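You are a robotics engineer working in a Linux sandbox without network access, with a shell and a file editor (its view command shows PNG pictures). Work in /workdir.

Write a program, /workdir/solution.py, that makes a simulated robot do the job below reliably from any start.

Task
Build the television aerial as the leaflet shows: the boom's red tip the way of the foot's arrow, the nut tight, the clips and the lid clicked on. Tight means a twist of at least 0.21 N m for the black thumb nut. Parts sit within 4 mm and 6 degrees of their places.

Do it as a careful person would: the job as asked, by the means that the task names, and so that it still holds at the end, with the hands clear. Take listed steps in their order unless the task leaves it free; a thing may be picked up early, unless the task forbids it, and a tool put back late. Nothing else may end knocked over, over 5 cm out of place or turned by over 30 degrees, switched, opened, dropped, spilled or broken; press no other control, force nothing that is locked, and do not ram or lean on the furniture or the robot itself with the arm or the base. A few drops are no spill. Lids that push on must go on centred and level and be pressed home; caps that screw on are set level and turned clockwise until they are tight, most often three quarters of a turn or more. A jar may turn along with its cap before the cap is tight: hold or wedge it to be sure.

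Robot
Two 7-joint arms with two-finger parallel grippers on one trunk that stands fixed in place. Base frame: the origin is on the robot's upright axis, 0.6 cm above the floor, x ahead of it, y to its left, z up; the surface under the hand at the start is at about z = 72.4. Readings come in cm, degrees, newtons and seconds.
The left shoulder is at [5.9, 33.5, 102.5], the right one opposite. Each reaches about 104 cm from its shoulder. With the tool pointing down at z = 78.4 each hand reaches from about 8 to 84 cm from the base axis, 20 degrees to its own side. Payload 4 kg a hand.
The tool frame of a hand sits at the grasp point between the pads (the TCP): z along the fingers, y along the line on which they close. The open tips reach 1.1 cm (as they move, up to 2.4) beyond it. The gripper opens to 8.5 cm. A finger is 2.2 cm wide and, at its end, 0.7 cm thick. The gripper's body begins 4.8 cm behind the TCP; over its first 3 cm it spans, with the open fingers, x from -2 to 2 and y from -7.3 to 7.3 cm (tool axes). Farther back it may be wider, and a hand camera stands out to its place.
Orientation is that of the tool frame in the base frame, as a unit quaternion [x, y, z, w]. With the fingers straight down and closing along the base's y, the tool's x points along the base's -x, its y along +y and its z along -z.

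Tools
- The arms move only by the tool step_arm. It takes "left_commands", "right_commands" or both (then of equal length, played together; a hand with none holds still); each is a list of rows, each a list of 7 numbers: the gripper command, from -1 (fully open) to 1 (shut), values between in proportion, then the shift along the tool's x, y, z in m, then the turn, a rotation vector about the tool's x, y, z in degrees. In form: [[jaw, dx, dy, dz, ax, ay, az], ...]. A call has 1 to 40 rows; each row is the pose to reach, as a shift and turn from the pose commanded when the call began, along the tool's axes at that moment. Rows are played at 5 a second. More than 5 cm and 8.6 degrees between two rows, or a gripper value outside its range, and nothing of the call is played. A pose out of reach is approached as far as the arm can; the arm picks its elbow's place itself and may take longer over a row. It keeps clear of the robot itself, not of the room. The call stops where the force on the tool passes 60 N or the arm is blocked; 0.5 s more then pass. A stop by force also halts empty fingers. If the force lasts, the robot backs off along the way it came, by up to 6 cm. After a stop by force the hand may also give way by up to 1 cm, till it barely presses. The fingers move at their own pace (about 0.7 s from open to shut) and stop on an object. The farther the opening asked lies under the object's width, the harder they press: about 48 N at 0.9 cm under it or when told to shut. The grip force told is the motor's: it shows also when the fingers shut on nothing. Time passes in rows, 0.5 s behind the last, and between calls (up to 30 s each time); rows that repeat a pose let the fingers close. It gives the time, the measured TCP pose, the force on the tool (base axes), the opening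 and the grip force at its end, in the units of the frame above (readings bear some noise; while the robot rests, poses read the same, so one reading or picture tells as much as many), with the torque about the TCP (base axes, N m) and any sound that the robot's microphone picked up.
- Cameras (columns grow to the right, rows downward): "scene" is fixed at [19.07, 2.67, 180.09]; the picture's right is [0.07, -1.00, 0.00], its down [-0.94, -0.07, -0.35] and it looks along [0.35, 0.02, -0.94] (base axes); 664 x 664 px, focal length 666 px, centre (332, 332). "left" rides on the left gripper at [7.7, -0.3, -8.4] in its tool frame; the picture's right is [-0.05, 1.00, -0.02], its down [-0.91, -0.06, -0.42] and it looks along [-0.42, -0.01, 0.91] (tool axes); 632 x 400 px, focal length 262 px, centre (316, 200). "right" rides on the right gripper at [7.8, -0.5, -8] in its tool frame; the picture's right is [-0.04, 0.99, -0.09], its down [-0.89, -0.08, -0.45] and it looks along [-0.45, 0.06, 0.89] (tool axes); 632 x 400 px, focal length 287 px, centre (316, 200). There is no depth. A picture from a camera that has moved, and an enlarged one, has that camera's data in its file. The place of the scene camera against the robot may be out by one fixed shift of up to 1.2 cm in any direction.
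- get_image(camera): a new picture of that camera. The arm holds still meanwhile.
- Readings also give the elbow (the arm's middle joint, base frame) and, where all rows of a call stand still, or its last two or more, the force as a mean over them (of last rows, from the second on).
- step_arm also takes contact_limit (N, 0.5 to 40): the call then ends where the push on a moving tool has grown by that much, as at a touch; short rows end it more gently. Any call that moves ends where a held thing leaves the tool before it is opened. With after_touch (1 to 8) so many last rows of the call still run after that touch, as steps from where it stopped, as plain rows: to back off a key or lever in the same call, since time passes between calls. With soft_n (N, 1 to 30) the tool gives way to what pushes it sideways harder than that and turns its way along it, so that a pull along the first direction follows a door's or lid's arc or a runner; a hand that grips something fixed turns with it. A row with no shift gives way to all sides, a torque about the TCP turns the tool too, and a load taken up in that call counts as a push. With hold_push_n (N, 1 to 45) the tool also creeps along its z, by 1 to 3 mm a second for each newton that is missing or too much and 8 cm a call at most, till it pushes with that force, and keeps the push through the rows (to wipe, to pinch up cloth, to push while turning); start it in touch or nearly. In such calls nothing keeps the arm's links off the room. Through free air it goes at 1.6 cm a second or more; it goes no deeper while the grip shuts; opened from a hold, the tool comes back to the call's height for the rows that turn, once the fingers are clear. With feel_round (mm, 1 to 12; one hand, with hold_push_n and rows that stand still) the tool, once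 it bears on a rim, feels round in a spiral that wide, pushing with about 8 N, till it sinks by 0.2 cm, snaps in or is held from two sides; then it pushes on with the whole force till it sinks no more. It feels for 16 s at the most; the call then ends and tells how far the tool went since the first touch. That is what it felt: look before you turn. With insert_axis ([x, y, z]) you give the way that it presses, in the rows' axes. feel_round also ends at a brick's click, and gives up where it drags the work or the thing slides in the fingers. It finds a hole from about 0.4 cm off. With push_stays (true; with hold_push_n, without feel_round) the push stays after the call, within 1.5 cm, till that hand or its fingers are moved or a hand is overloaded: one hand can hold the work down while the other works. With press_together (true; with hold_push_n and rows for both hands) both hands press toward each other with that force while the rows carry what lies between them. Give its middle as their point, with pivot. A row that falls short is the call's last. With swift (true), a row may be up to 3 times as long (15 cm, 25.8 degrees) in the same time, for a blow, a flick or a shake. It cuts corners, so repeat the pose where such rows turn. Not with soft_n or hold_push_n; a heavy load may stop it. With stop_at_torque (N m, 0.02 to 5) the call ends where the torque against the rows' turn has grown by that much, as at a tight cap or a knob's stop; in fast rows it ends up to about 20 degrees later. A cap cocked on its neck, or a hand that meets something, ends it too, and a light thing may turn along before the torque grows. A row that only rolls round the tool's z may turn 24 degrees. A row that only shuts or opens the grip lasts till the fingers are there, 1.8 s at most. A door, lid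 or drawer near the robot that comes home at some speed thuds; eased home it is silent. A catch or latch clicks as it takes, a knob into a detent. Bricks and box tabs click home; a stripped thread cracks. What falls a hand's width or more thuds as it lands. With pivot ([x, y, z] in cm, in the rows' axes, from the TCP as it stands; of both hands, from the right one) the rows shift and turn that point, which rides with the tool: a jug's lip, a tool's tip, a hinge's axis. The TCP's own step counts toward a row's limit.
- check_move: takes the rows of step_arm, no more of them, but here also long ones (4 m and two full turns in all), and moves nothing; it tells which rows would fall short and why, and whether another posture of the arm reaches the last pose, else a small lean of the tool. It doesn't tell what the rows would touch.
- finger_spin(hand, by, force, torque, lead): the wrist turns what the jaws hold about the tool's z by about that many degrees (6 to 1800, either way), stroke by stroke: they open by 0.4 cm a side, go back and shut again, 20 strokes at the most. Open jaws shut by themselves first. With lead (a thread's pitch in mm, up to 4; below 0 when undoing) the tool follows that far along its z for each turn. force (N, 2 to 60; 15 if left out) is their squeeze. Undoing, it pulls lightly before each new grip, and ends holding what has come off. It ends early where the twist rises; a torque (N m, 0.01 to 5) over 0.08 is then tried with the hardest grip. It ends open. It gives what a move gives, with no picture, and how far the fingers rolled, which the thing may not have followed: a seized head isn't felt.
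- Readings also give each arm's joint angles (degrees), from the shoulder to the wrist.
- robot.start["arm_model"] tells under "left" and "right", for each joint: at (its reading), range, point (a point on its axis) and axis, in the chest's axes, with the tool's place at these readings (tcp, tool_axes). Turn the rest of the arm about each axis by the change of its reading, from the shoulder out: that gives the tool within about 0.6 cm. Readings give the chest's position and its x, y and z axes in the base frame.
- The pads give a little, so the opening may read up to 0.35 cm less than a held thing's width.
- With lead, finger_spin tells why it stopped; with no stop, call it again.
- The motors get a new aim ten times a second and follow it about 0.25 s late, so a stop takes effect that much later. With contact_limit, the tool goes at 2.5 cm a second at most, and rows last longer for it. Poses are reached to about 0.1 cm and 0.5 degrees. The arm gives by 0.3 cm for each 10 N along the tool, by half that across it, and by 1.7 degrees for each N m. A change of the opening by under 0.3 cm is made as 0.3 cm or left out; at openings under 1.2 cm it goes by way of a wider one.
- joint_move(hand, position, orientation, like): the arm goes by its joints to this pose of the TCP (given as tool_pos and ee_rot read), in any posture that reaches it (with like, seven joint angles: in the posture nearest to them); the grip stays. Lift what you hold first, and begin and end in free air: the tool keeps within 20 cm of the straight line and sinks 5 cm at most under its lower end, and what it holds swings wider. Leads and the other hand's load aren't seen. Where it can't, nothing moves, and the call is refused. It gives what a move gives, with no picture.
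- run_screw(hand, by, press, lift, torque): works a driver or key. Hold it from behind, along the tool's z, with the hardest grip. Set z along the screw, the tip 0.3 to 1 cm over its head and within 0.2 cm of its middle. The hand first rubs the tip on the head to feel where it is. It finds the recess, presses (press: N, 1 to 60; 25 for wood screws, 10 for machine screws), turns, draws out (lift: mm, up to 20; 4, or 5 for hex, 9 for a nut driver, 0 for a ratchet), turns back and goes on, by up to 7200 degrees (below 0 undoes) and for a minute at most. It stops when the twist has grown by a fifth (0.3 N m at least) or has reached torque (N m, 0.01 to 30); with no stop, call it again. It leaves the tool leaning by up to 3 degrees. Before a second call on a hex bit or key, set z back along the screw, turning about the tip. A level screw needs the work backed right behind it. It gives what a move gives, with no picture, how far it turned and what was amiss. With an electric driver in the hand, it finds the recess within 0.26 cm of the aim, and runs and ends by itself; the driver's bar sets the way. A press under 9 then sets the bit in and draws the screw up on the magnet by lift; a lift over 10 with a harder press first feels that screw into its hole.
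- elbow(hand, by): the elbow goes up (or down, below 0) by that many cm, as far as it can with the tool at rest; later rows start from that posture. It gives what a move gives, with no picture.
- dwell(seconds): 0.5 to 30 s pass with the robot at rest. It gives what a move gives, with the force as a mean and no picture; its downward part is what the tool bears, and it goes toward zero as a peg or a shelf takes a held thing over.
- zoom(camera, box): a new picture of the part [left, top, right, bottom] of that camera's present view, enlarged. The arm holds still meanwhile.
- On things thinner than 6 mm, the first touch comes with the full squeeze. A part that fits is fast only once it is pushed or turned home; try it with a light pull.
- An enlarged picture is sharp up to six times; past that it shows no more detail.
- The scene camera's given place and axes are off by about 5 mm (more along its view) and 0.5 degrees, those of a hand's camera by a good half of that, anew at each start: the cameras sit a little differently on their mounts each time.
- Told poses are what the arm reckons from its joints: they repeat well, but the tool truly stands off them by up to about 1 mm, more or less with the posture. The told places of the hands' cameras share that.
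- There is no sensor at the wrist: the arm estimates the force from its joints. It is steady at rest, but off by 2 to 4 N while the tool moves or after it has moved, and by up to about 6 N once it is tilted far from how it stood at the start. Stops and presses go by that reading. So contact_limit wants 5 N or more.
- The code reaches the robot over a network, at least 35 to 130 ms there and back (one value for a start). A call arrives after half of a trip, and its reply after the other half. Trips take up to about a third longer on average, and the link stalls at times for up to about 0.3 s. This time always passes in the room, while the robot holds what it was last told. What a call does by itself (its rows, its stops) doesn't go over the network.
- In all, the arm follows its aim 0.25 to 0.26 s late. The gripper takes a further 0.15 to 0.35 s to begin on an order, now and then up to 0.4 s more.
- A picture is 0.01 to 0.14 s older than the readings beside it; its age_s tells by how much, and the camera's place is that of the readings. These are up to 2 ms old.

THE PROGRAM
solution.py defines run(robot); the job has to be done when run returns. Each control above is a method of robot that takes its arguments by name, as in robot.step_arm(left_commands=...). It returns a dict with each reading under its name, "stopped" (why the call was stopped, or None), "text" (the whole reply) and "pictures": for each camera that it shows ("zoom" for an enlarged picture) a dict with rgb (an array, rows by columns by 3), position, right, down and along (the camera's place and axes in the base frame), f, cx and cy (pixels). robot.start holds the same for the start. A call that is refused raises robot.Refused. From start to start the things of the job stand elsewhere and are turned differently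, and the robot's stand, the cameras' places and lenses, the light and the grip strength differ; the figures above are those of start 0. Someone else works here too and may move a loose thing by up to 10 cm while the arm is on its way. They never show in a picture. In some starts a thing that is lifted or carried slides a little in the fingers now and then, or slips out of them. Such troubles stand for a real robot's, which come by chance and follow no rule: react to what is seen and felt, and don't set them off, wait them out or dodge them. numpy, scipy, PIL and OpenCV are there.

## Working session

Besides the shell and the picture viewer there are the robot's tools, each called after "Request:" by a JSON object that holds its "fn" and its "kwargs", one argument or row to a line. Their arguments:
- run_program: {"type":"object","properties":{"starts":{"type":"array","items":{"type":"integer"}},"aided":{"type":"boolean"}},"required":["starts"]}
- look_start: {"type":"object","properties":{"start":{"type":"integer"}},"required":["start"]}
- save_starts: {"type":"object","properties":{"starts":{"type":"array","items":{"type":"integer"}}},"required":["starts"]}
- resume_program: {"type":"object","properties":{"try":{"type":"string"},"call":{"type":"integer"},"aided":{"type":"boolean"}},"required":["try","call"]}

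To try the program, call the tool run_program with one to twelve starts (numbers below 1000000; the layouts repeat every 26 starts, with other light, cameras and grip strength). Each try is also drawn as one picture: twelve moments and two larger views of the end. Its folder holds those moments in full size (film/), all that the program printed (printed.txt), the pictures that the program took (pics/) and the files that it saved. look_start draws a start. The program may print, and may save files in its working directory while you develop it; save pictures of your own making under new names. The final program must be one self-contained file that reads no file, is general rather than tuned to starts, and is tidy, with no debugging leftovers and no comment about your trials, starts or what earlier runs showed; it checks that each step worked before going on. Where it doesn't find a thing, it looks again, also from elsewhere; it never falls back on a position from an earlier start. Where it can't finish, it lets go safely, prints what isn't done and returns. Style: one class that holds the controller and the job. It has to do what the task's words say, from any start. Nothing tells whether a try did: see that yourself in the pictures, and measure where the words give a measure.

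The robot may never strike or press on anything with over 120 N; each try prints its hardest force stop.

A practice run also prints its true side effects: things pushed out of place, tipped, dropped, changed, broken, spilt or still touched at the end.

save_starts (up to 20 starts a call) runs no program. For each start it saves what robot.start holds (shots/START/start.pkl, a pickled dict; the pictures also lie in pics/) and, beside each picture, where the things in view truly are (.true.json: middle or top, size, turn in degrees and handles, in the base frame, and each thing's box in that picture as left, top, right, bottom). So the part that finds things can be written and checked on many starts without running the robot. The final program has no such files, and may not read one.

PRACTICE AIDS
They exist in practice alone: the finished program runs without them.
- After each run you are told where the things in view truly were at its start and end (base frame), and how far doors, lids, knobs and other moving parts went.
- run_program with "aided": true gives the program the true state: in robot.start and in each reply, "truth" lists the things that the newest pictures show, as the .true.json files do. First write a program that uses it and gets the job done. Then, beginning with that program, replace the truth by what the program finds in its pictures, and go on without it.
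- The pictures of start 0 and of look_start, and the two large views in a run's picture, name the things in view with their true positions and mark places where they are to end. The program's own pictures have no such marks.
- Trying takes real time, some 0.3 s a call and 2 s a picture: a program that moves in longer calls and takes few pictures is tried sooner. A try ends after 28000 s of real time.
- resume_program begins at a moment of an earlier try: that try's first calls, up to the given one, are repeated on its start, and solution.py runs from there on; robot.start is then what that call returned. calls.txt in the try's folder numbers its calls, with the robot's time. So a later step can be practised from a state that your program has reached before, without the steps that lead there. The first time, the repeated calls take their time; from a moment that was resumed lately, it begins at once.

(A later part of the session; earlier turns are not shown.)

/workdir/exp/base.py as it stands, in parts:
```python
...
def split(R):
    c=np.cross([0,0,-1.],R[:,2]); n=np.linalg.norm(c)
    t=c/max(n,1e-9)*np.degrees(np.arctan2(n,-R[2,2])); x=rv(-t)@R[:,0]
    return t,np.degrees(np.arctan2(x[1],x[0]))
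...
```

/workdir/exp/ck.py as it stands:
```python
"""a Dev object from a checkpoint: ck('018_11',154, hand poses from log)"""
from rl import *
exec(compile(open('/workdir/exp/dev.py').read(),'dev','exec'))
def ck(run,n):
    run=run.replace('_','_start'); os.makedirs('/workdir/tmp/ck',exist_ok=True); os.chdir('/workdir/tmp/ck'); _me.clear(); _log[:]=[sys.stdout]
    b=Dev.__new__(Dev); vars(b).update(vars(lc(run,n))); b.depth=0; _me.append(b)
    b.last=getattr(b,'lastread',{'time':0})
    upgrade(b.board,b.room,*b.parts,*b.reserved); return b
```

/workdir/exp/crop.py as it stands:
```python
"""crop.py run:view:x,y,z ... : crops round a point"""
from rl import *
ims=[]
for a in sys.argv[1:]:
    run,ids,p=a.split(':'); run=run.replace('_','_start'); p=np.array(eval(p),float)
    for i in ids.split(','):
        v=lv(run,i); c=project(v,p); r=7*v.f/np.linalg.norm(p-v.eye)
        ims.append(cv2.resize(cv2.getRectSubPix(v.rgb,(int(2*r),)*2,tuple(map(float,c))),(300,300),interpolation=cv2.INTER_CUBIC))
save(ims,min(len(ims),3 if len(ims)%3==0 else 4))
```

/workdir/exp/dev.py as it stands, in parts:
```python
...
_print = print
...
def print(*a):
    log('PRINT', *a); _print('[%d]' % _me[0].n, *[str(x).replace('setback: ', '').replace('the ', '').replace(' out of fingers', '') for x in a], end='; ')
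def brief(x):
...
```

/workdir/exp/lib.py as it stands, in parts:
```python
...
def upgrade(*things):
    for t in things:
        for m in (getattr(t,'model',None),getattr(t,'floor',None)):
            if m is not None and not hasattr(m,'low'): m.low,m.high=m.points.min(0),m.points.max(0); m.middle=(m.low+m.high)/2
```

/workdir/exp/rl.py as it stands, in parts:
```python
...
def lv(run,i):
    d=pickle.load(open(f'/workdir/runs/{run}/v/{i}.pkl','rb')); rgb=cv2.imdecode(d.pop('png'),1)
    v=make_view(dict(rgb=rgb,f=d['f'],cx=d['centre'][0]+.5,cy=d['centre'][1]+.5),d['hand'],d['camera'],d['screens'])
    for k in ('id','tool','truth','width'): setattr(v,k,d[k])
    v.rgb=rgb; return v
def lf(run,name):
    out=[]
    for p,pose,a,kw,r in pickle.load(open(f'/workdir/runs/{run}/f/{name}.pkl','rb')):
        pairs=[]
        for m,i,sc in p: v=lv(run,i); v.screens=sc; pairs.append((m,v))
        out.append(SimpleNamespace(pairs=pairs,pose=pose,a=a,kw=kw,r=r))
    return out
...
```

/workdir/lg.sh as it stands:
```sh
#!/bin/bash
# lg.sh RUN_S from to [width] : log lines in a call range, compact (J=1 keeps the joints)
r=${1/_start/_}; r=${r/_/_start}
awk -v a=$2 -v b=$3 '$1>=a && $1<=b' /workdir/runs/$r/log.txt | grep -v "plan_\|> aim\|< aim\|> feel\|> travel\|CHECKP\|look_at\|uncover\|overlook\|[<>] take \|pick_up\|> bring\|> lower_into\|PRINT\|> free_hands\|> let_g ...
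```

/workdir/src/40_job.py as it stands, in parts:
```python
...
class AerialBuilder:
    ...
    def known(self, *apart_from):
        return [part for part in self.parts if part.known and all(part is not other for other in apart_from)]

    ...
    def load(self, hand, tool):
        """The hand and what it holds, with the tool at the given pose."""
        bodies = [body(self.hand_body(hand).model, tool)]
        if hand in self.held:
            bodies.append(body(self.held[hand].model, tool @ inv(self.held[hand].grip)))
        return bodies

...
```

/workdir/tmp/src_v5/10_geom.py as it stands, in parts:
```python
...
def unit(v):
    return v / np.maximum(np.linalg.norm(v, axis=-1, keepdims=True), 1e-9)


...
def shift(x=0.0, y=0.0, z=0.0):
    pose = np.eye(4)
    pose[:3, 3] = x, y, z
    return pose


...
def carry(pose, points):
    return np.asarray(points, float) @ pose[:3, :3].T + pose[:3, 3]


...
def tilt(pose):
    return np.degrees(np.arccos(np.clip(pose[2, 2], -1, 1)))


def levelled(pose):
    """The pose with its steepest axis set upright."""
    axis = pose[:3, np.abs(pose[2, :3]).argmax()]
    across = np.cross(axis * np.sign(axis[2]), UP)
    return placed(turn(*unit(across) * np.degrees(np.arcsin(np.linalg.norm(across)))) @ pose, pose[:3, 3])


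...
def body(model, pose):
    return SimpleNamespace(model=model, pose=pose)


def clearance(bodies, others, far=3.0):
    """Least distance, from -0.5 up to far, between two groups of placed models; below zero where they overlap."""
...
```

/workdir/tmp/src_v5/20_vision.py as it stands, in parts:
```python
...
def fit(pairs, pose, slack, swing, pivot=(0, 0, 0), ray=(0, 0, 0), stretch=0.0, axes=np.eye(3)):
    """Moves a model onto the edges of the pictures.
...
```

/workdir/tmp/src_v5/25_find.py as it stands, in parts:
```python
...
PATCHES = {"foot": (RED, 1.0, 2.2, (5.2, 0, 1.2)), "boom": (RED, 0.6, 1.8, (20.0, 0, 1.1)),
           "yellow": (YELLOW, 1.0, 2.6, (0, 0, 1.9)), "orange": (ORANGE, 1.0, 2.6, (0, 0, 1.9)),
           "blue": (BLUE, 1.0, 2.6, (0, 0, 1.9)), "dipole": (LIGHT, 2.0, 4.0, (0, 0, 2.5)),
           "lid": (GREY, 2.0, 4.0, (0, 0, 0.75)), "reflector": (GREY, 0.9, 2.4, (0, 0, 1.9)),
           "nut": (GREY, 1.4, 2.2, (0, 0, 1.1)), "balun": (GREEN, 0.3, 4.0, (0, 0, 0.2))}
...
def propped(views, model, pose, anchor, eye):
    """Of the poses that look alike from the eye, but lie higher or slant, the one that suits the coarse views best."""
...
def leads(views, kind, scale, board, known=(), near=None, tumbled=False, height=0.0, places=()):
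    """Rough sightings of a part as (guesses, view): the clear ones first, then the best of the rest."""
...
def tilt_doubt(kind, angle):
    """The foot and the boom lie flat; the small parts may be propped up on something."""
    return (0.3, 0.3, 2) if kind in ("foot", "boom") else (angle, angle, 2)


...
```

View /workdir/tmp/a.png

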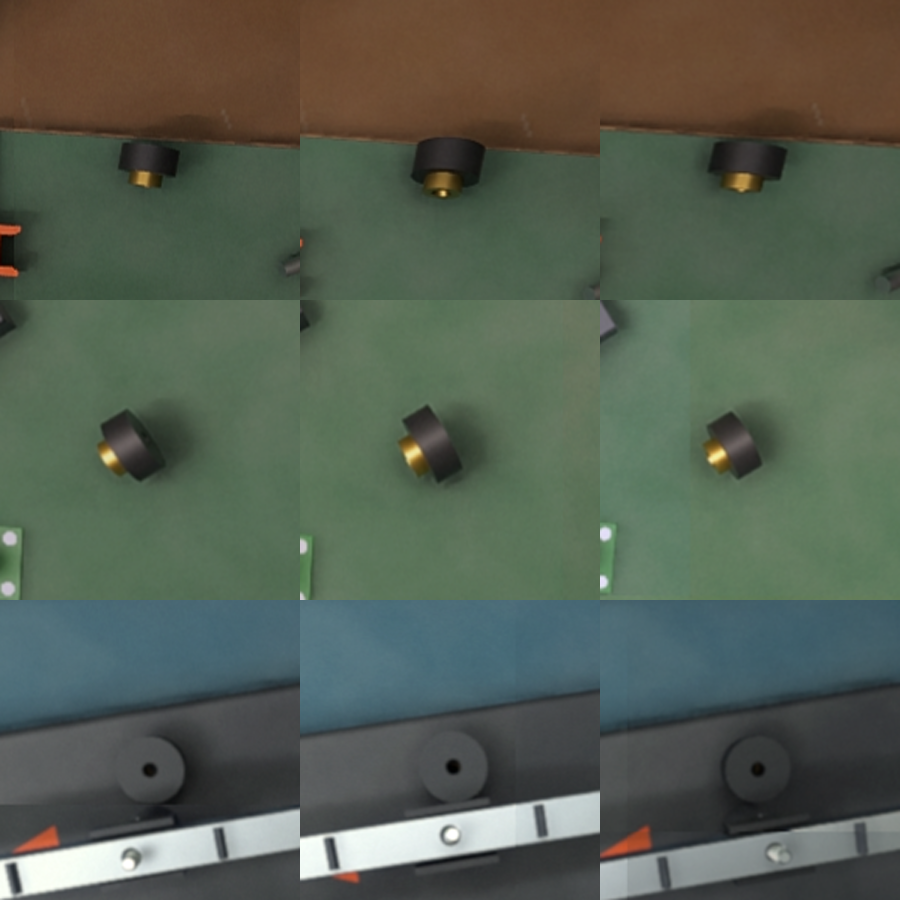

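```bash
cd /workdir/exp && cat > srch.py <<'E'
"""srch.py run:checkpoint:kind:views : leads of a hunt"""
from ck import *
from ck import _print,_log
for a in sys.argv[1:]:
    run,n,kind,ids=a.split(':'); b=ck(run,int(n)); V=[lv(run.replace('_','_start'),i) for i in ids.split(',')]
    part=next(p for p in b.parts if p.kind==kind and not p.built and not p.known); near=part.pose[:3,3]
    model,anchor=part.model,np.multiply(PATCHES[kind][3],b.scale)
    others=[p for p in b.known() if p.kind not in('foot','boom')]
    _print(a,'board',brief(b.board.pose),b.board.half)
    for likely,small in leads(V,kind,b.scale,b.board,others,near,True):
        for m,pose in likely[:2]:
            if m<.8*likely[0][0]: break
            p2=propped([v.coarse for v in V],model,pose,anchor,small.eye)
            f=fit([(model,v) for v in V],p2,.25,tilt_doubt(kind,6),anchor,.8*unit(carry(p2,anchor)-small.eye))
            _print('  %.2f'%m,brief(pose),'->',brief(f.pose),'%.2f sum %.2f'%(f.score,f.score+m),'room %.1f'%clearance([body(model,f.pose)],[b.room]))
E
python3 srch.py 027_27:207:nut:215,221,227 027_36:249:nut:257,263,269 2>&1 | cut -c1-150
```

```text
027_27:207:nut:215,221,227 board P(61.73 -5.43 74.48 y-2.0 t0.0) [15.33 40.22]
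  0.62 P(81.88 -3.90 74.99 y170.0 t90.0) -> T(81.99 -3.44 75.40 y3 l-74,15) 0.65 sum 1.27 room -0.5
  0.55 P(80.37 -2.81 74.99 y-30.0 t90.0) -> P(79.96 -3.01 76.93 y-29.6 t84.4) 0.55 sum 1.11 room -0.5
  0.67 P(82.19 -2.31 74.99 y170.0 t90.0) -> P(81.84 -3.10 76.23 y171.9 t97.8) 0.65 sum 1.32 room -0.5
  0.60 P(80.55 -2.15 74.99 y-10.0 t90.0) -> P(80.39 -2.45 75.35 y-10.0 t76.4) 0.49 sum 1.09 room -0.5
  0.60 P(73.88 -35.88 75.79 y-10.0 t90.0) -> P(73.84 -35.95 75.63 y-7.7 t88.5) 0.87 sum 1.47 room 2.7
  0.54 P(76.12 -36.24 75.79 y170.0 t90.0) -> P(76.10 -36.27 75.65 y172.4 t91.8) 0.72 sum 1.26 room 2.4
  0.65 P(82.80 -17.43 74.99 y110.0 t90.0) -> P(81.02 -17.84 78.58 y111.6 t95.1) 0.60 sum 1.25 room -0.5
  0.65 P(83.24 -15.82 74.99 y-90.0 t90.0) -> P(82.33 -15.77 78.05 y-89.1 t91.9) 0.53 sum 1.18 room -0.5
  0.61 P(73.76 -35.85 75.79 y-10.0 t90.0) -> P(73.84 -35.95 75.64 y-7.7 t88.5) 0.87 sum 1.48 room 2.7
  0.50 P(76.22 -36.03 75.79 y-180.0 t90.0) -> P(76.12 -36.20 75.70 y175.1 t92.7) 0.73 sum 1.23 room 2.4
  0.65 P(81.63 -4.83 74.99 y170.0 t90.0) -> T(81.76 -4.90 75.16 y-9 l-75,15) 0.65 sum 1.30 room -0.5
  0.59 P(79.39 -4.87 74.99 y-10.0 t90.0) -> P(79.66 -5.90 76.03 y-9.1 t86.5) 0.57 sum 1.16 room -0.5
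  0.61 P(74.67 -27.82 75.79 y-90.0 t90.0) -> P(74.79 -28.14 74.66 y-90.5 t75.7) 0.52 sum 1.13 room 2.5
  0.58 P(74.67 -29.29 75.79 y90.0 t90.0) -> P(74.68 -29.43 76.84 y89.6 t98.2) 0.48 sum 1.07 room 3.0
  0.59 P(73.73 -35.93 75.79 y-10.0 t90.0) -> P(73.84 -35.95 75.63 y-7.7 t88.5) 0.87 sum 1.46 room 2.7
  0.55 P(75.97 -36.28 75.79 y170.0 t90.0) -> P(76.10 -36.27 75.65 y172.4 t91.8) 0.72 sum 1.27 room 2.4
  0.57 P(81.69 10.41 74.99 y170.0 t90.0) -> P(81.11 9.96 76.01 y172.6 t95.2) 0.65 sum 1.22 room -0.5
  0.57 P(79.65 11.17 74.99 y-10.0 t90.0) -> P(79.28 10.08 77.40 y-10.6 t80.2) 0.62 sum 1.19 room -0.5
  0.57 P(84.35 2.06 74.99 y170.0 t90.0) -> P(83.42 -0.67 78.30 y171.8 t98.6) 0.65 sum 1.21 room -0.5
  0.55 P(82.71 3.42 74.99 y-10.0 t90.0) -> P(81.80 0.14 78.19 y-9.0 t84.0) 0.67 sum 1.23 room -0.5
  0.55 P(82.71 1.77 74.99 y-20.0 t90.0) -> P(82.40 1.30 75.76 y-17.8 t82.4) 0.56 sum 1.11 room -0.5
  0.54 P(84.18 -0.50 74.99 y150.0 t90.0) -> P(83.13 -1.63 78.39 y151.2 t89.7) 0.57 sum 1.11 room -0.5
  0.54 P(81.50 -19.07 73.68 y0.0 t0.0) -> P(81.64 -18.72 76.06 y2.0 t21.2) 0.60 sum 1.14 room -0.5
  0.53 P(80.41 -19.42 74.99 y10.0 t90.0) -> P(80.18 -18.94 76.28 y10.3 t84.5) 0.57 sum 1.10 room -0.5
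027_36:249:nut:257,263,269 board P(63.49 6.79 74.31 y2.5 t0.0) [14.28 39.57]
  0.61 P(85.78 -10.31 74.95 y90.0 t90.0) -> P(86.27 -11.18 74.12 y88.7 t86.9) 0.70 sum 1.32 room -0.5
  0.57 P(86.84 -9.36 74.95 y160.0 t90.0) -> P(84.94 -6.71 78.02 y161.2 t92.9) 0.65 sum 1.22 room -0.5
  0.65 P(86.07 -4.33 74.95 y-110.0 t90.0) -> P(86.01 -4.19 75.07 y-107.5 t79.6) 0.68 sum 1.33 room -0.5
  0.60 P(85.29 -6.67 74.95 y70.0 t90.0) -> P(84.34 -5.92 76.88 y73.0 t100.7) 0.63 sum 1.23 room -0.5
  0.59 P(66.27 -34.08 74.95 y-180.0 t90.0) -> P(66.18 -33.99 75.17 y-179.2 t92.7) 0.72 sum 1.31 room 3.0
  0.57 P(63.81 -34.28 74.95 y10.0 t90.0) -> P(63.80 -34.00 75.20 y8.2 t86.4) 0.71 sum 1.28 room 3.0
  0.58 P(62.89 23.55 75.75 y-60.0 t90.0) -> P(62.89 23.57 75.53 y-57.1 t89.4) 0.86 sum 1.44 room 3.0
  0.48 P(63.35 22.40 74.31 y0.0 t0.0) -> P(63.75 22.44 74.10 y0.0 t5.5) 0.54 sum 1.02 room 3.0
  0.57 P(63.00 23.52 75.75 y-60.0 t90.0) -> P(62.90 23.58 75.53 y-57.1 t89.4) 0.86 sum 1.43 room 3.0
  0.51 P(63.59 22.43 74.31 y0.0 t0.0) -> P(63.93 22.48 74.17 y-3.8 t12.0) 0.53 sum 1.04 room 3.0
  0.54 P(84.14 7.54 74.95 y60.0 t90.0) -> P(84.30 7.26 73.87 y57.9 t86.3) 0.55 sum 1.09 room -0.5
  0.51 P(85.48 8.51 74.95 y-120.0 t90.0) -> P(85.58 8.50 74.86 y-121.3 t88.4) 0.57 sum 1.08 room -0.5
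  0.54 P(63.57 22.55 74.31 y0.0 t0.0) -> P(63.76 22.45 74.12 y0.1 t5.8) 0.55 sum 1.09 room 3.0
  0.53 P(63.92 22.75 75.75 y-150.0 t90.0) -> P(64.27 22.54 74.78 y-155.0 t99.7) 0.49 sum 1.01 room 3.0
```

```bash
cd /workdir && ./lg.sh 027_32 306 442 200 | grep -v "park\|withdraw\|recover\|place_foot\|install" | awk '$1<356 || !/joint|\. [lr] /' | grep -v "^3[23].*joint"; cd exp; python3 why.py 027_32:466:reflector | cut -c1-260; python3 crop.py 027_32:328,334,340:68.7,49.3,74.7
```

```text
306 . r 6 T(41.14 -10.17 91.80 y-3 l-0,0) F [-0.1,-0.4,-1.1] w 0.0 g 27.4 
307 . l 6 T(42.36 14.30 89.94 y-3 l0,-0) F [0.6,0.3,-2.2] w 0.0 g 29.4 
307 < press right
307 > check_seated right dipoleP(41.09 -10.25 80.28 y87.1 t1.2) dipole@-12.8 0.40
308 . r 2 T(41.14 -10.17 91.75 y-3 l-0,0) F [-0.1,-0.4,-1.0] w 8.53 g 0.0 
310 refit_aerial sc 0.87 n551 mv [-0.01 -0.04 -0.03] 0.0 [ERR [ 0.01 -0.02 0.03] yaw 87.1/87.0 tilt 0.1/0 z [79.5,81.5]]
310 refit boomP(41.70 2.97 79.56 y87.2 t0.1) True sc 0.90 n249 mv [-0. 0. -0.01] 0.0 ERR [ 0.01 -0.02 0.02] yaw 87.2/87.0 tilt 0.1/0 z [79.5,81.5]
310 refit dipoleP(41.07 -10.28 80.14 y87.1 t1.4) True sc 0.79 n498 mv [ 0.03 -0.08 0.13] 1.4 ERR [ 0.06 -0.04 0.14] yaw 87.1/87.0 tilt 1.4/0 z [80.0,83.4]
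310 > fetch reflector P(40.75 -16.08 80.01 y87.2 t0.1)
311 . joint r 0 T(62.00 -29.03 104.01 y0 l0,0) F [-0.3,-0.5,-0.4] w 8.53 g 0.0 
312 . joint l 0 T(57.13 49.66 83.17 y-11 l12,-2) F [0.7,-1.5,-0.9] w 0.0 g 28.9 
312 > inspect left reflectorP(70.53 49.72 74.78 y-100.4 t90.2)
313 . l 2 T(57.15 49.69 83.21 y-11 l12,-2) F [0.8,-1.4,-0.8] w 8.53 g 0.0 
315 refit reflectorP(70.47 49.69 74.71 y-100.0 t89.1) sc 0.84 ERR [0. 0.08 0.04] yaw -100.0/-100.0 tilt 89.1/90 z [73.8,75.5] sc 0.84 n211 mv [-0.06 -0.02 -0.07] 1.2
315 > close_on left reflectorP(70.47 49.69 74.71 y-100.0 t89.1) 27786 1.50
316 . l 2 T(57.15 49.68 83.21 y-11 l12,-2) F [0.8,-1.5,-0.8] w 2.27 g 0.1 
317 . l 17 {6.0} T(58.48 49.34 76.83 y-10 l12,-3) F [1.2,-1.1,1.0] w 2.27 g 0.1 
318 . l 2 T(58.48 49.35 76.83 y-10 l12,-3) F [1.2,-0.8,0.4] w 0.79 g 37.6 
319 . l 11 {10.0} T(58.49 49.44 80.81 y-10 l12,-3) F [0.7,-0.7,-2.6] w 0.79 g 38.5 
319 > hand_over left P(40.75 -16.08 80.01 y87.2 t0.1)
320 RAISE the reflector slipped out of the fingers
321 . l 5 T(57.52 49.58 91.50 y-10 l12,-3) F [1.1,-0.7,-0.8] w 0.0 g 30.5 
321 > hunt reflectorP(70.50 49.67 84.42 y-100.0 t89.2)
321 > views_over [70.5 49.67 84.42]
323 . l 2 T(69.51 33.01 103.54 y-0 l18,0) F [0.8,0.3,-0.7] w 8.53 g 0.1 
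340 < views_over [view view view]
340 find reflector [328,334,340] None reflectorP(68.61 50.49 74.64 y-85.1 t88.4) ERR [ 0.05 0.06 -0.01] yaw -85.1/-85.0 tilt 88.4/90 z [73.8,75.5] cpu 2
340 > fetch reflector P(40.75 -16.08 80.01 y87.2 t0.1)
341 . joint l 0 T(63.65 45.17 82.99 y5 l-2,16) F [1.3,-0.1,-0.5] w 8.53 g 0.1 
341 > inspect left reflectorP(68.61 50.49 74.64 y-85.1 t88.4)
343 refit reflectorP(68.49 50.37 74.61 y-84.2 t87.2) sc 0.86 ERR [-0.05 -0.05 -0.01] yaw -84.2/-85.0 tilt 87.2/90 z [73.8,75.5] sc 0.86 n244 mv [-0.13 -0.12 -0.03] 3.7
344 . joint l 0 T(62.27 45.25 82.85 y4 l7,16) F [1.1,0.4,-2.2] w 8.53 g 0.1 
344 > inspect left reflectorP(68.49 50.37 74.61 y-84.2 t87.2)
346 refit reflectorP(68.58 50.34 74.70 y-85.2 t86.9) sc 0.91 ERR [ 0.01 -0.09 0.08] yaw -85.2/-85.0 tilt 86.9/90 z [73.8,75.5] sc 0.91 n218 mv [ 0.09 -0.03 0.09] 3.6
347 . joint l 0 T(64.45 45.38 82.98 y5 l-1,15) F [-0.8,0.2,-2.5] w 8.53 g 0.0 
347 > inspect left reflectorP(68.58 50.34 74.70 y-85.2 t86.9)
349 refit reflectorP(68.46 50.33 74.65 y-83.7 t86.0) sc 0.84 ERR [-0.06 -0.09 0.05] yaw -83.7/-85.0 tilt 86.0/90 z [73.8,75.5] sc 0.84 n248 mv [-0.12 -0.01 -0.05] 6.3
349 > close_on left reflectorP(68.46 50.33 74.65 y-83.7 t86.0) 10607 0.90
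350 . l 2 T(64.43 45.39 82.97 y5 l-1,15) F [-0.9,0.2,-2.4] w 1.73 g 0.0 
351 . l 16 {6.0} T(64.47 47.07 77.10 y6 l-7,13) F [-0.2,-0.2,-1.0] w 1.73 g 0.1 
352 . l 2 T(64.59 47.00 77.31 y6 l-7,13) F [0.7,0.3,2.4] w 0.0 g 28.0 
352 RAISE the reflector isnt where it seemed
353 . l 5 T(64.82 46.44 79.46 y6 l-7,13) F [1.0,1.2,-4.3] w 0.0 g 28.3 STOP row 3: the held thing left the tool 
353 > hunt reflectorP(68.46 50.33 74.65 y-83.7 t86.0)
353 > views_over [68.46 50.33 74.65]
354 . joint l 0 T(67.46 32.97 103.54 y-0 l18,-0) F [1.2,-1.1,-1.7] w 0.0 g 28.6 
355 . l 2 T(67.46 32.98 103.52 y-0 l18,-0) F [1.1,-1.1,-1.5] w 8.53 g 0.0 
372 < views_over [view view view]
372 find reflector [360,366,372] None NONE cpu 21
372 find reflector [360,366,372] 7.217 NONE cpu 20
372 > survey 4.00
434 find reflector [379,385,391,397,403,410,416,422,428,434] None reflectorT(89.42 -7.18 79.66 y178 l-2,1) ERR [ 20.65 -56.46 3.43] yaw -1.7/-80.0 tilt 177.5/90 z [73.8,75.5] cpu 25
434 > fetch reflector P(40.75 -16.08 80.01 y87.2 t0.1)
434 > move_aside reflectorT(89.42 -7.18 79.66 y178 l-2,1)
436 > inspect right reflectorT(89.42 -7.18 79.66 y178 l-2,1)
438 refit reflectorT(89.03 -7.08 79.49 y179 l2,1) sc 0.55 ERR [ 20.39 -56.36 3.25] yaw -0.7/-80.0 tilt 177.7/90 z [73.8,75.5] sc 0.55 n250 mv [-0.39 0.1 -0.17] 4.7 sc 0.54 n268 mv [ 0.03 0.02 -0.5 ] 4
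438 RAISE no way to grip the reflector
439 > fetch reflector P(40.75 -16.08 80.01 y87.2 t0.1)
439 > move_aside reflectorT(89.03 -7.08 79.49 y179 l2,1)
440 > inspect right reflectorT(89.03 -7.08 79.49 y179 l2,1)
442 refit reflectorT(89.02 -7.02 79.42 y179 l3,1) sc 0.54 ERR [ 20.39 -56.3 3.19] yaw -0.5/-80.0 tilt 177.0/90 z [73.8,75.5] sc 0.54 n250 mv [-0.01 0.06 -0.07] 0.8 sc 0.52 n252 mv [ 0.01 0.01 -0.16] 3
442 RAISE no way to grip the reflector
027_32 466 reflectorT(89.05 -7.04 79.44 y178 l3,-2) board P(69.40 5.73 74.78 y-2.8 t0.0) [15.22 38.79] in board [ 20.24 -11.81   4.66] low 76.18644739740785
left arm 42.08294904114967 31.449759935490754 30.95010500789941 [  5.91  33.51 102.48] min reach 59.43781833394521
  lean 42 124 {('self', 'room'): 2, ('room',): 122}
  lean 62 584 {('room',): 424, ('board', 'self', 'room'): 9, ('self', 'room'): 55, ('board', 'room'): 72, ('floor', 'room'): 11, ('floor', 'board', 'room'): 10, ('blue', 'room'): 3}
  lean 80 1029 {('room',): 428, ('floor', 'board', 'room'): 262, ('floor', 'board', 'dipole', 'room'): 69, ('floor', 'board', 'self', 'room'): 80, ('board', 'self', 'room'): 24, ('self', 'room'): 55, ('board', 'room'): 81, ('floor', 'room'): 11, ('floor', 'boa
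right arm 42.07683566999781 31.44621439855678 30.950016155084654 [  5.88 -33.55 102.48] min reach 54.904376294708875
  lean 42 396 {('room',): 368, ('self', 'room'): 28}
  lean 62 1150 {('room',): 882, ('board', 'self', 'room'): 25, ('self', 'room'): 137, ('board', 'room'): 70, ('board', 'blue', 'room'): 10, ('blue', 'room'): 22, ('floor', 'board', 'self', 'room'): 3, ('floor', 'self', 'room'): 1}
  lean 80 1695 {('room',): 884, ('floor', 'board', 'room'): 284, ('floor', 'board', 'self', 'room'): 66, ('floor', 'board', 'blue', 'room'): 68, ('floor', 'board', 'yellow', 'blue', 'room'): 45, ('board', 'self', 'room'): 29, ('self', 'room'): 137, ('board', '
```

View /workdir/tmp/a.png

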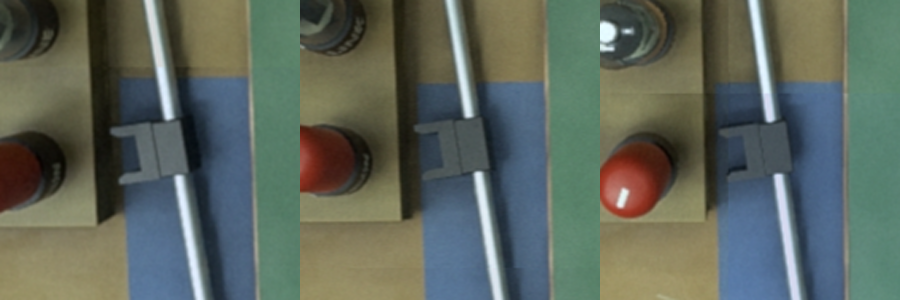

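```bash
cd /workdir/exp && cat > flat.py <<'E'
from rl import *
import glob
rows=[]
for f in sorted(glob.glob('/workdir/runs/02[0-7]_start*/f/*_close.pkl'))[int(sys.argv[1])::2]:
    run=f.split('/')[3]; name=os.path.basename(f)[:-4]
    raw=pickle.load(open(f,'rb')); m=raw[0][0][0][0]; upgrade(SimpleNamespace(model=m))
    size=m.high-m.low
    if not (size[1]>9 and size[0]<2.2): continue
    try: F=lf(run,name)[0]
    except Exception as e: continue
    if F.r.score<.6: continue
    for mm,v in F.pairs: upgrade(SimpleNamespace(model=mm))
    P=F.r.pose; pitch=np.degrees(np.arcsin(P[2,1])); prior=np.degrees(np.arcsin(F.pose[2,1]))
    L=levelled(P@shift(*m.middle))@shift(*-m.middle)
    r=fit(F.pairs,L,.25,(.3,.3,2),m.middle)
    T=F.pairs[0][1].truth; ext=np.nan
    if T:
        t=min(T,key=lambda t:np.linalg.norm(t['centre']-carry(P,m.middle))); ext=np.diff(t['foot_top_z'])[0]-(size[0] if 45<tilt(P)<135 else size[2])
    rows.append((run,name,size[1],tilt(P),prior,pitch,F.r.score,r.score,ext))
pickle.dump(rows,open(f'/workdir/tmp/flat{sys.argv[1]}.pkl','wb'))
E
export OMP_NUM_THREADS=1; (python3 flat.py 0 & python3 flat.py 1; wait); python3 - <<'E'
import pickle,numpy as np
R=sum((pickle.load(open(f'/workdir/tmp/flat{i}.pkl','rb')) for i in (0,1)),[]); A=np.array([r[2:] for r in R]); print(len(A))
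np.set_printoptions(precision=2,suppress=True,linewidth=150)
flat=np.abs(A[:,6])<.17; prop=A[:,6]>=.17
for n,k in (('flat',flat),('propped',prop)):
    print(n,k.sum(),'|prior|',np.percentile(np.abs(A[k,2]),[50,90,97,100]),'|pitch|',np.percentile(np.abs(A[k,3]),[50,90,97,100]),'level-free',np.percentile(A[k,5]-A[k,4],[0,3,10,50,90,100]))
for r,a in zip(R,A):
    if abs(a[6])<.17 and abs(a[3])>2.5 or a[6]>=.17 and a[5]-a[4]>-.05: print(r[0],r[1],a)
E
```

```text
331
flat 73 |prior| [0.41 0.93 1.69 6.42] |pitch| [0.43 0.88 3.24 8.4 ] level-free [-0.08 -0.04 -0.02 -0.    0.01  0.03]
propped 13 |prior| [ 5.03 18.42 32.09 39.22] |pitch| [ 5.08 18.62 32.83 40.35] level-free [-0.27 -0.26 -0.21 -0.09 -0.01  0.  ]
027_start31 771_close [11.33 90.76 -5.03 -5.08  0.69  0.66  1.07]
027_start35 869_close [ 11.88 178.51  -1.89   0.92   0.73   0.73   0.88]
027_start29 447_close [13.34 88.1  -4.82 -5.11  0.86  0.82  1.29]
027_start31 588_close [12.88 89.24 -0.43 -8.4   0.62  0.54  0.07]
027_start31 767_close [11.33 92.84 -4.81 -5.03  0.67  0.63  1.07]
027_start32 343_close [24.74 87.15 -0.25 -3.55  0.86  0.86  0.07]
027_start32 349_close [24.74 85.96 -0.06 -6.04  0.84  0.84  0.07]
027_start35 872_close [ 11.88 178.31   0.92   0.93   0.78   0.78   0.88]
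```

```bash
cd /workdir/exp && sed -i 's/    r=fit(F.pairs,L,.25,(.3,.3,2),m.middle)/    r=fit(F.pairs,F.pose,.25,(1.,3,1.),m.middle,axes=F.pose[:3,:3]); prior=np.degrees(np.arcsin(r.pose[2,1]))/' flat.py
export OMP_NUM_THREADS=1; (python3 flat.py 0 & python3 flat.py 1; wait); python3 - <<'E'
import pickle,numpy as np
R=sum((pickle.load(open(f'/workdir/tmp/flat{i}.pkl','rb')) for i in (0,1)),[]); A=np.array([r[2:] for r in R]); print(len(A))
np.set_printoptions(precision=2,suppress=True,linewidth=150)
flat=np.abs(A[:,6])<.17; prop=A[:,6]>=.17
for n,k in (('flat',flat),('propped',prop),('all',A[:,0]>0)):
    print(n,k.sum(),'|new|',np.percentile(np.abs(A[k,2]),[50,90,97,100]),'|old|',np.percentile(np.abs(A[k,3]),[50,90,97,100]),'new-old',np.percentile(A[k,5]-A[k,4],[0,3,10,50,90,100]))
for r,a in zip(R,A):
    if abs(a[2]-a[3])>2 or a[5]-a[4]<-.04: print(r[0],r[1],a)
E
```

```text
331
flat 73 |new| [0.26 0.9  1.28 4.78] |old| [0.43 0.88 3.24 8.4 ] new-old [-0.06 -0.04 -0.01  0.    0.    0.01]
propped 13 |new| [ 5.08 18.58 32.51 39.85] |old| [ 5.08 18.62 32.83 40.35] new-old [-0.01 -0.01 -0.    0.    0.    0.01]
all 331 |new| [ 0.39  3.3   5.71 39.85] |old| [ 0.51  3.75  8.46 40.35] new-old [-0.23 -0.01 -0.   -0.    0.    0.13]
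023_start40 429_close [14.21  4.57 -1.18 -3.29  0.65  0.69   nan]
023_start41 215_close [22.51 74.37 -3.97 -6.03  0.81  0.81   nan]
024_start51 370_close [13.38 92.04 -0.29  2.59  0.76  0.76   nan]
026_start69 454_close [12.51 93.62  1.59  3.75  0.8   0.78   nan]
026_start71 479_close [11.77 90.1  -5.3  -4.85  0.72  0.49   nan]
027_start31 591_close [12.88 92.56 -4.78 -1.59  0.86  0.82  0.07]
027_start32 346_close [24.74 86.94 -3.3  -0.06  0.91  0.87  0.07]
023_start41 224_close [22.51 73.73 -5.68 -3.11  0.63  0.44   nan]
024_start67 284_close [22.51 76.47 -5.3  -8.99  0.83  0.84   nan]
026_start71 468_close [11.77 88.77 -0.41 -5.17  0.82  0.81   nan]
027_start31 588_close [12.88 89.24 -0.32 -8.4   0.62  0.56  0.07]
027_start32 343_close [24.74 87.15 -0.99 -3.55  0.86  0.87  0.07]
027_start32 349_close [24.74 85.96 -0.19 -6.04  0.84  0.84  0.07]
```

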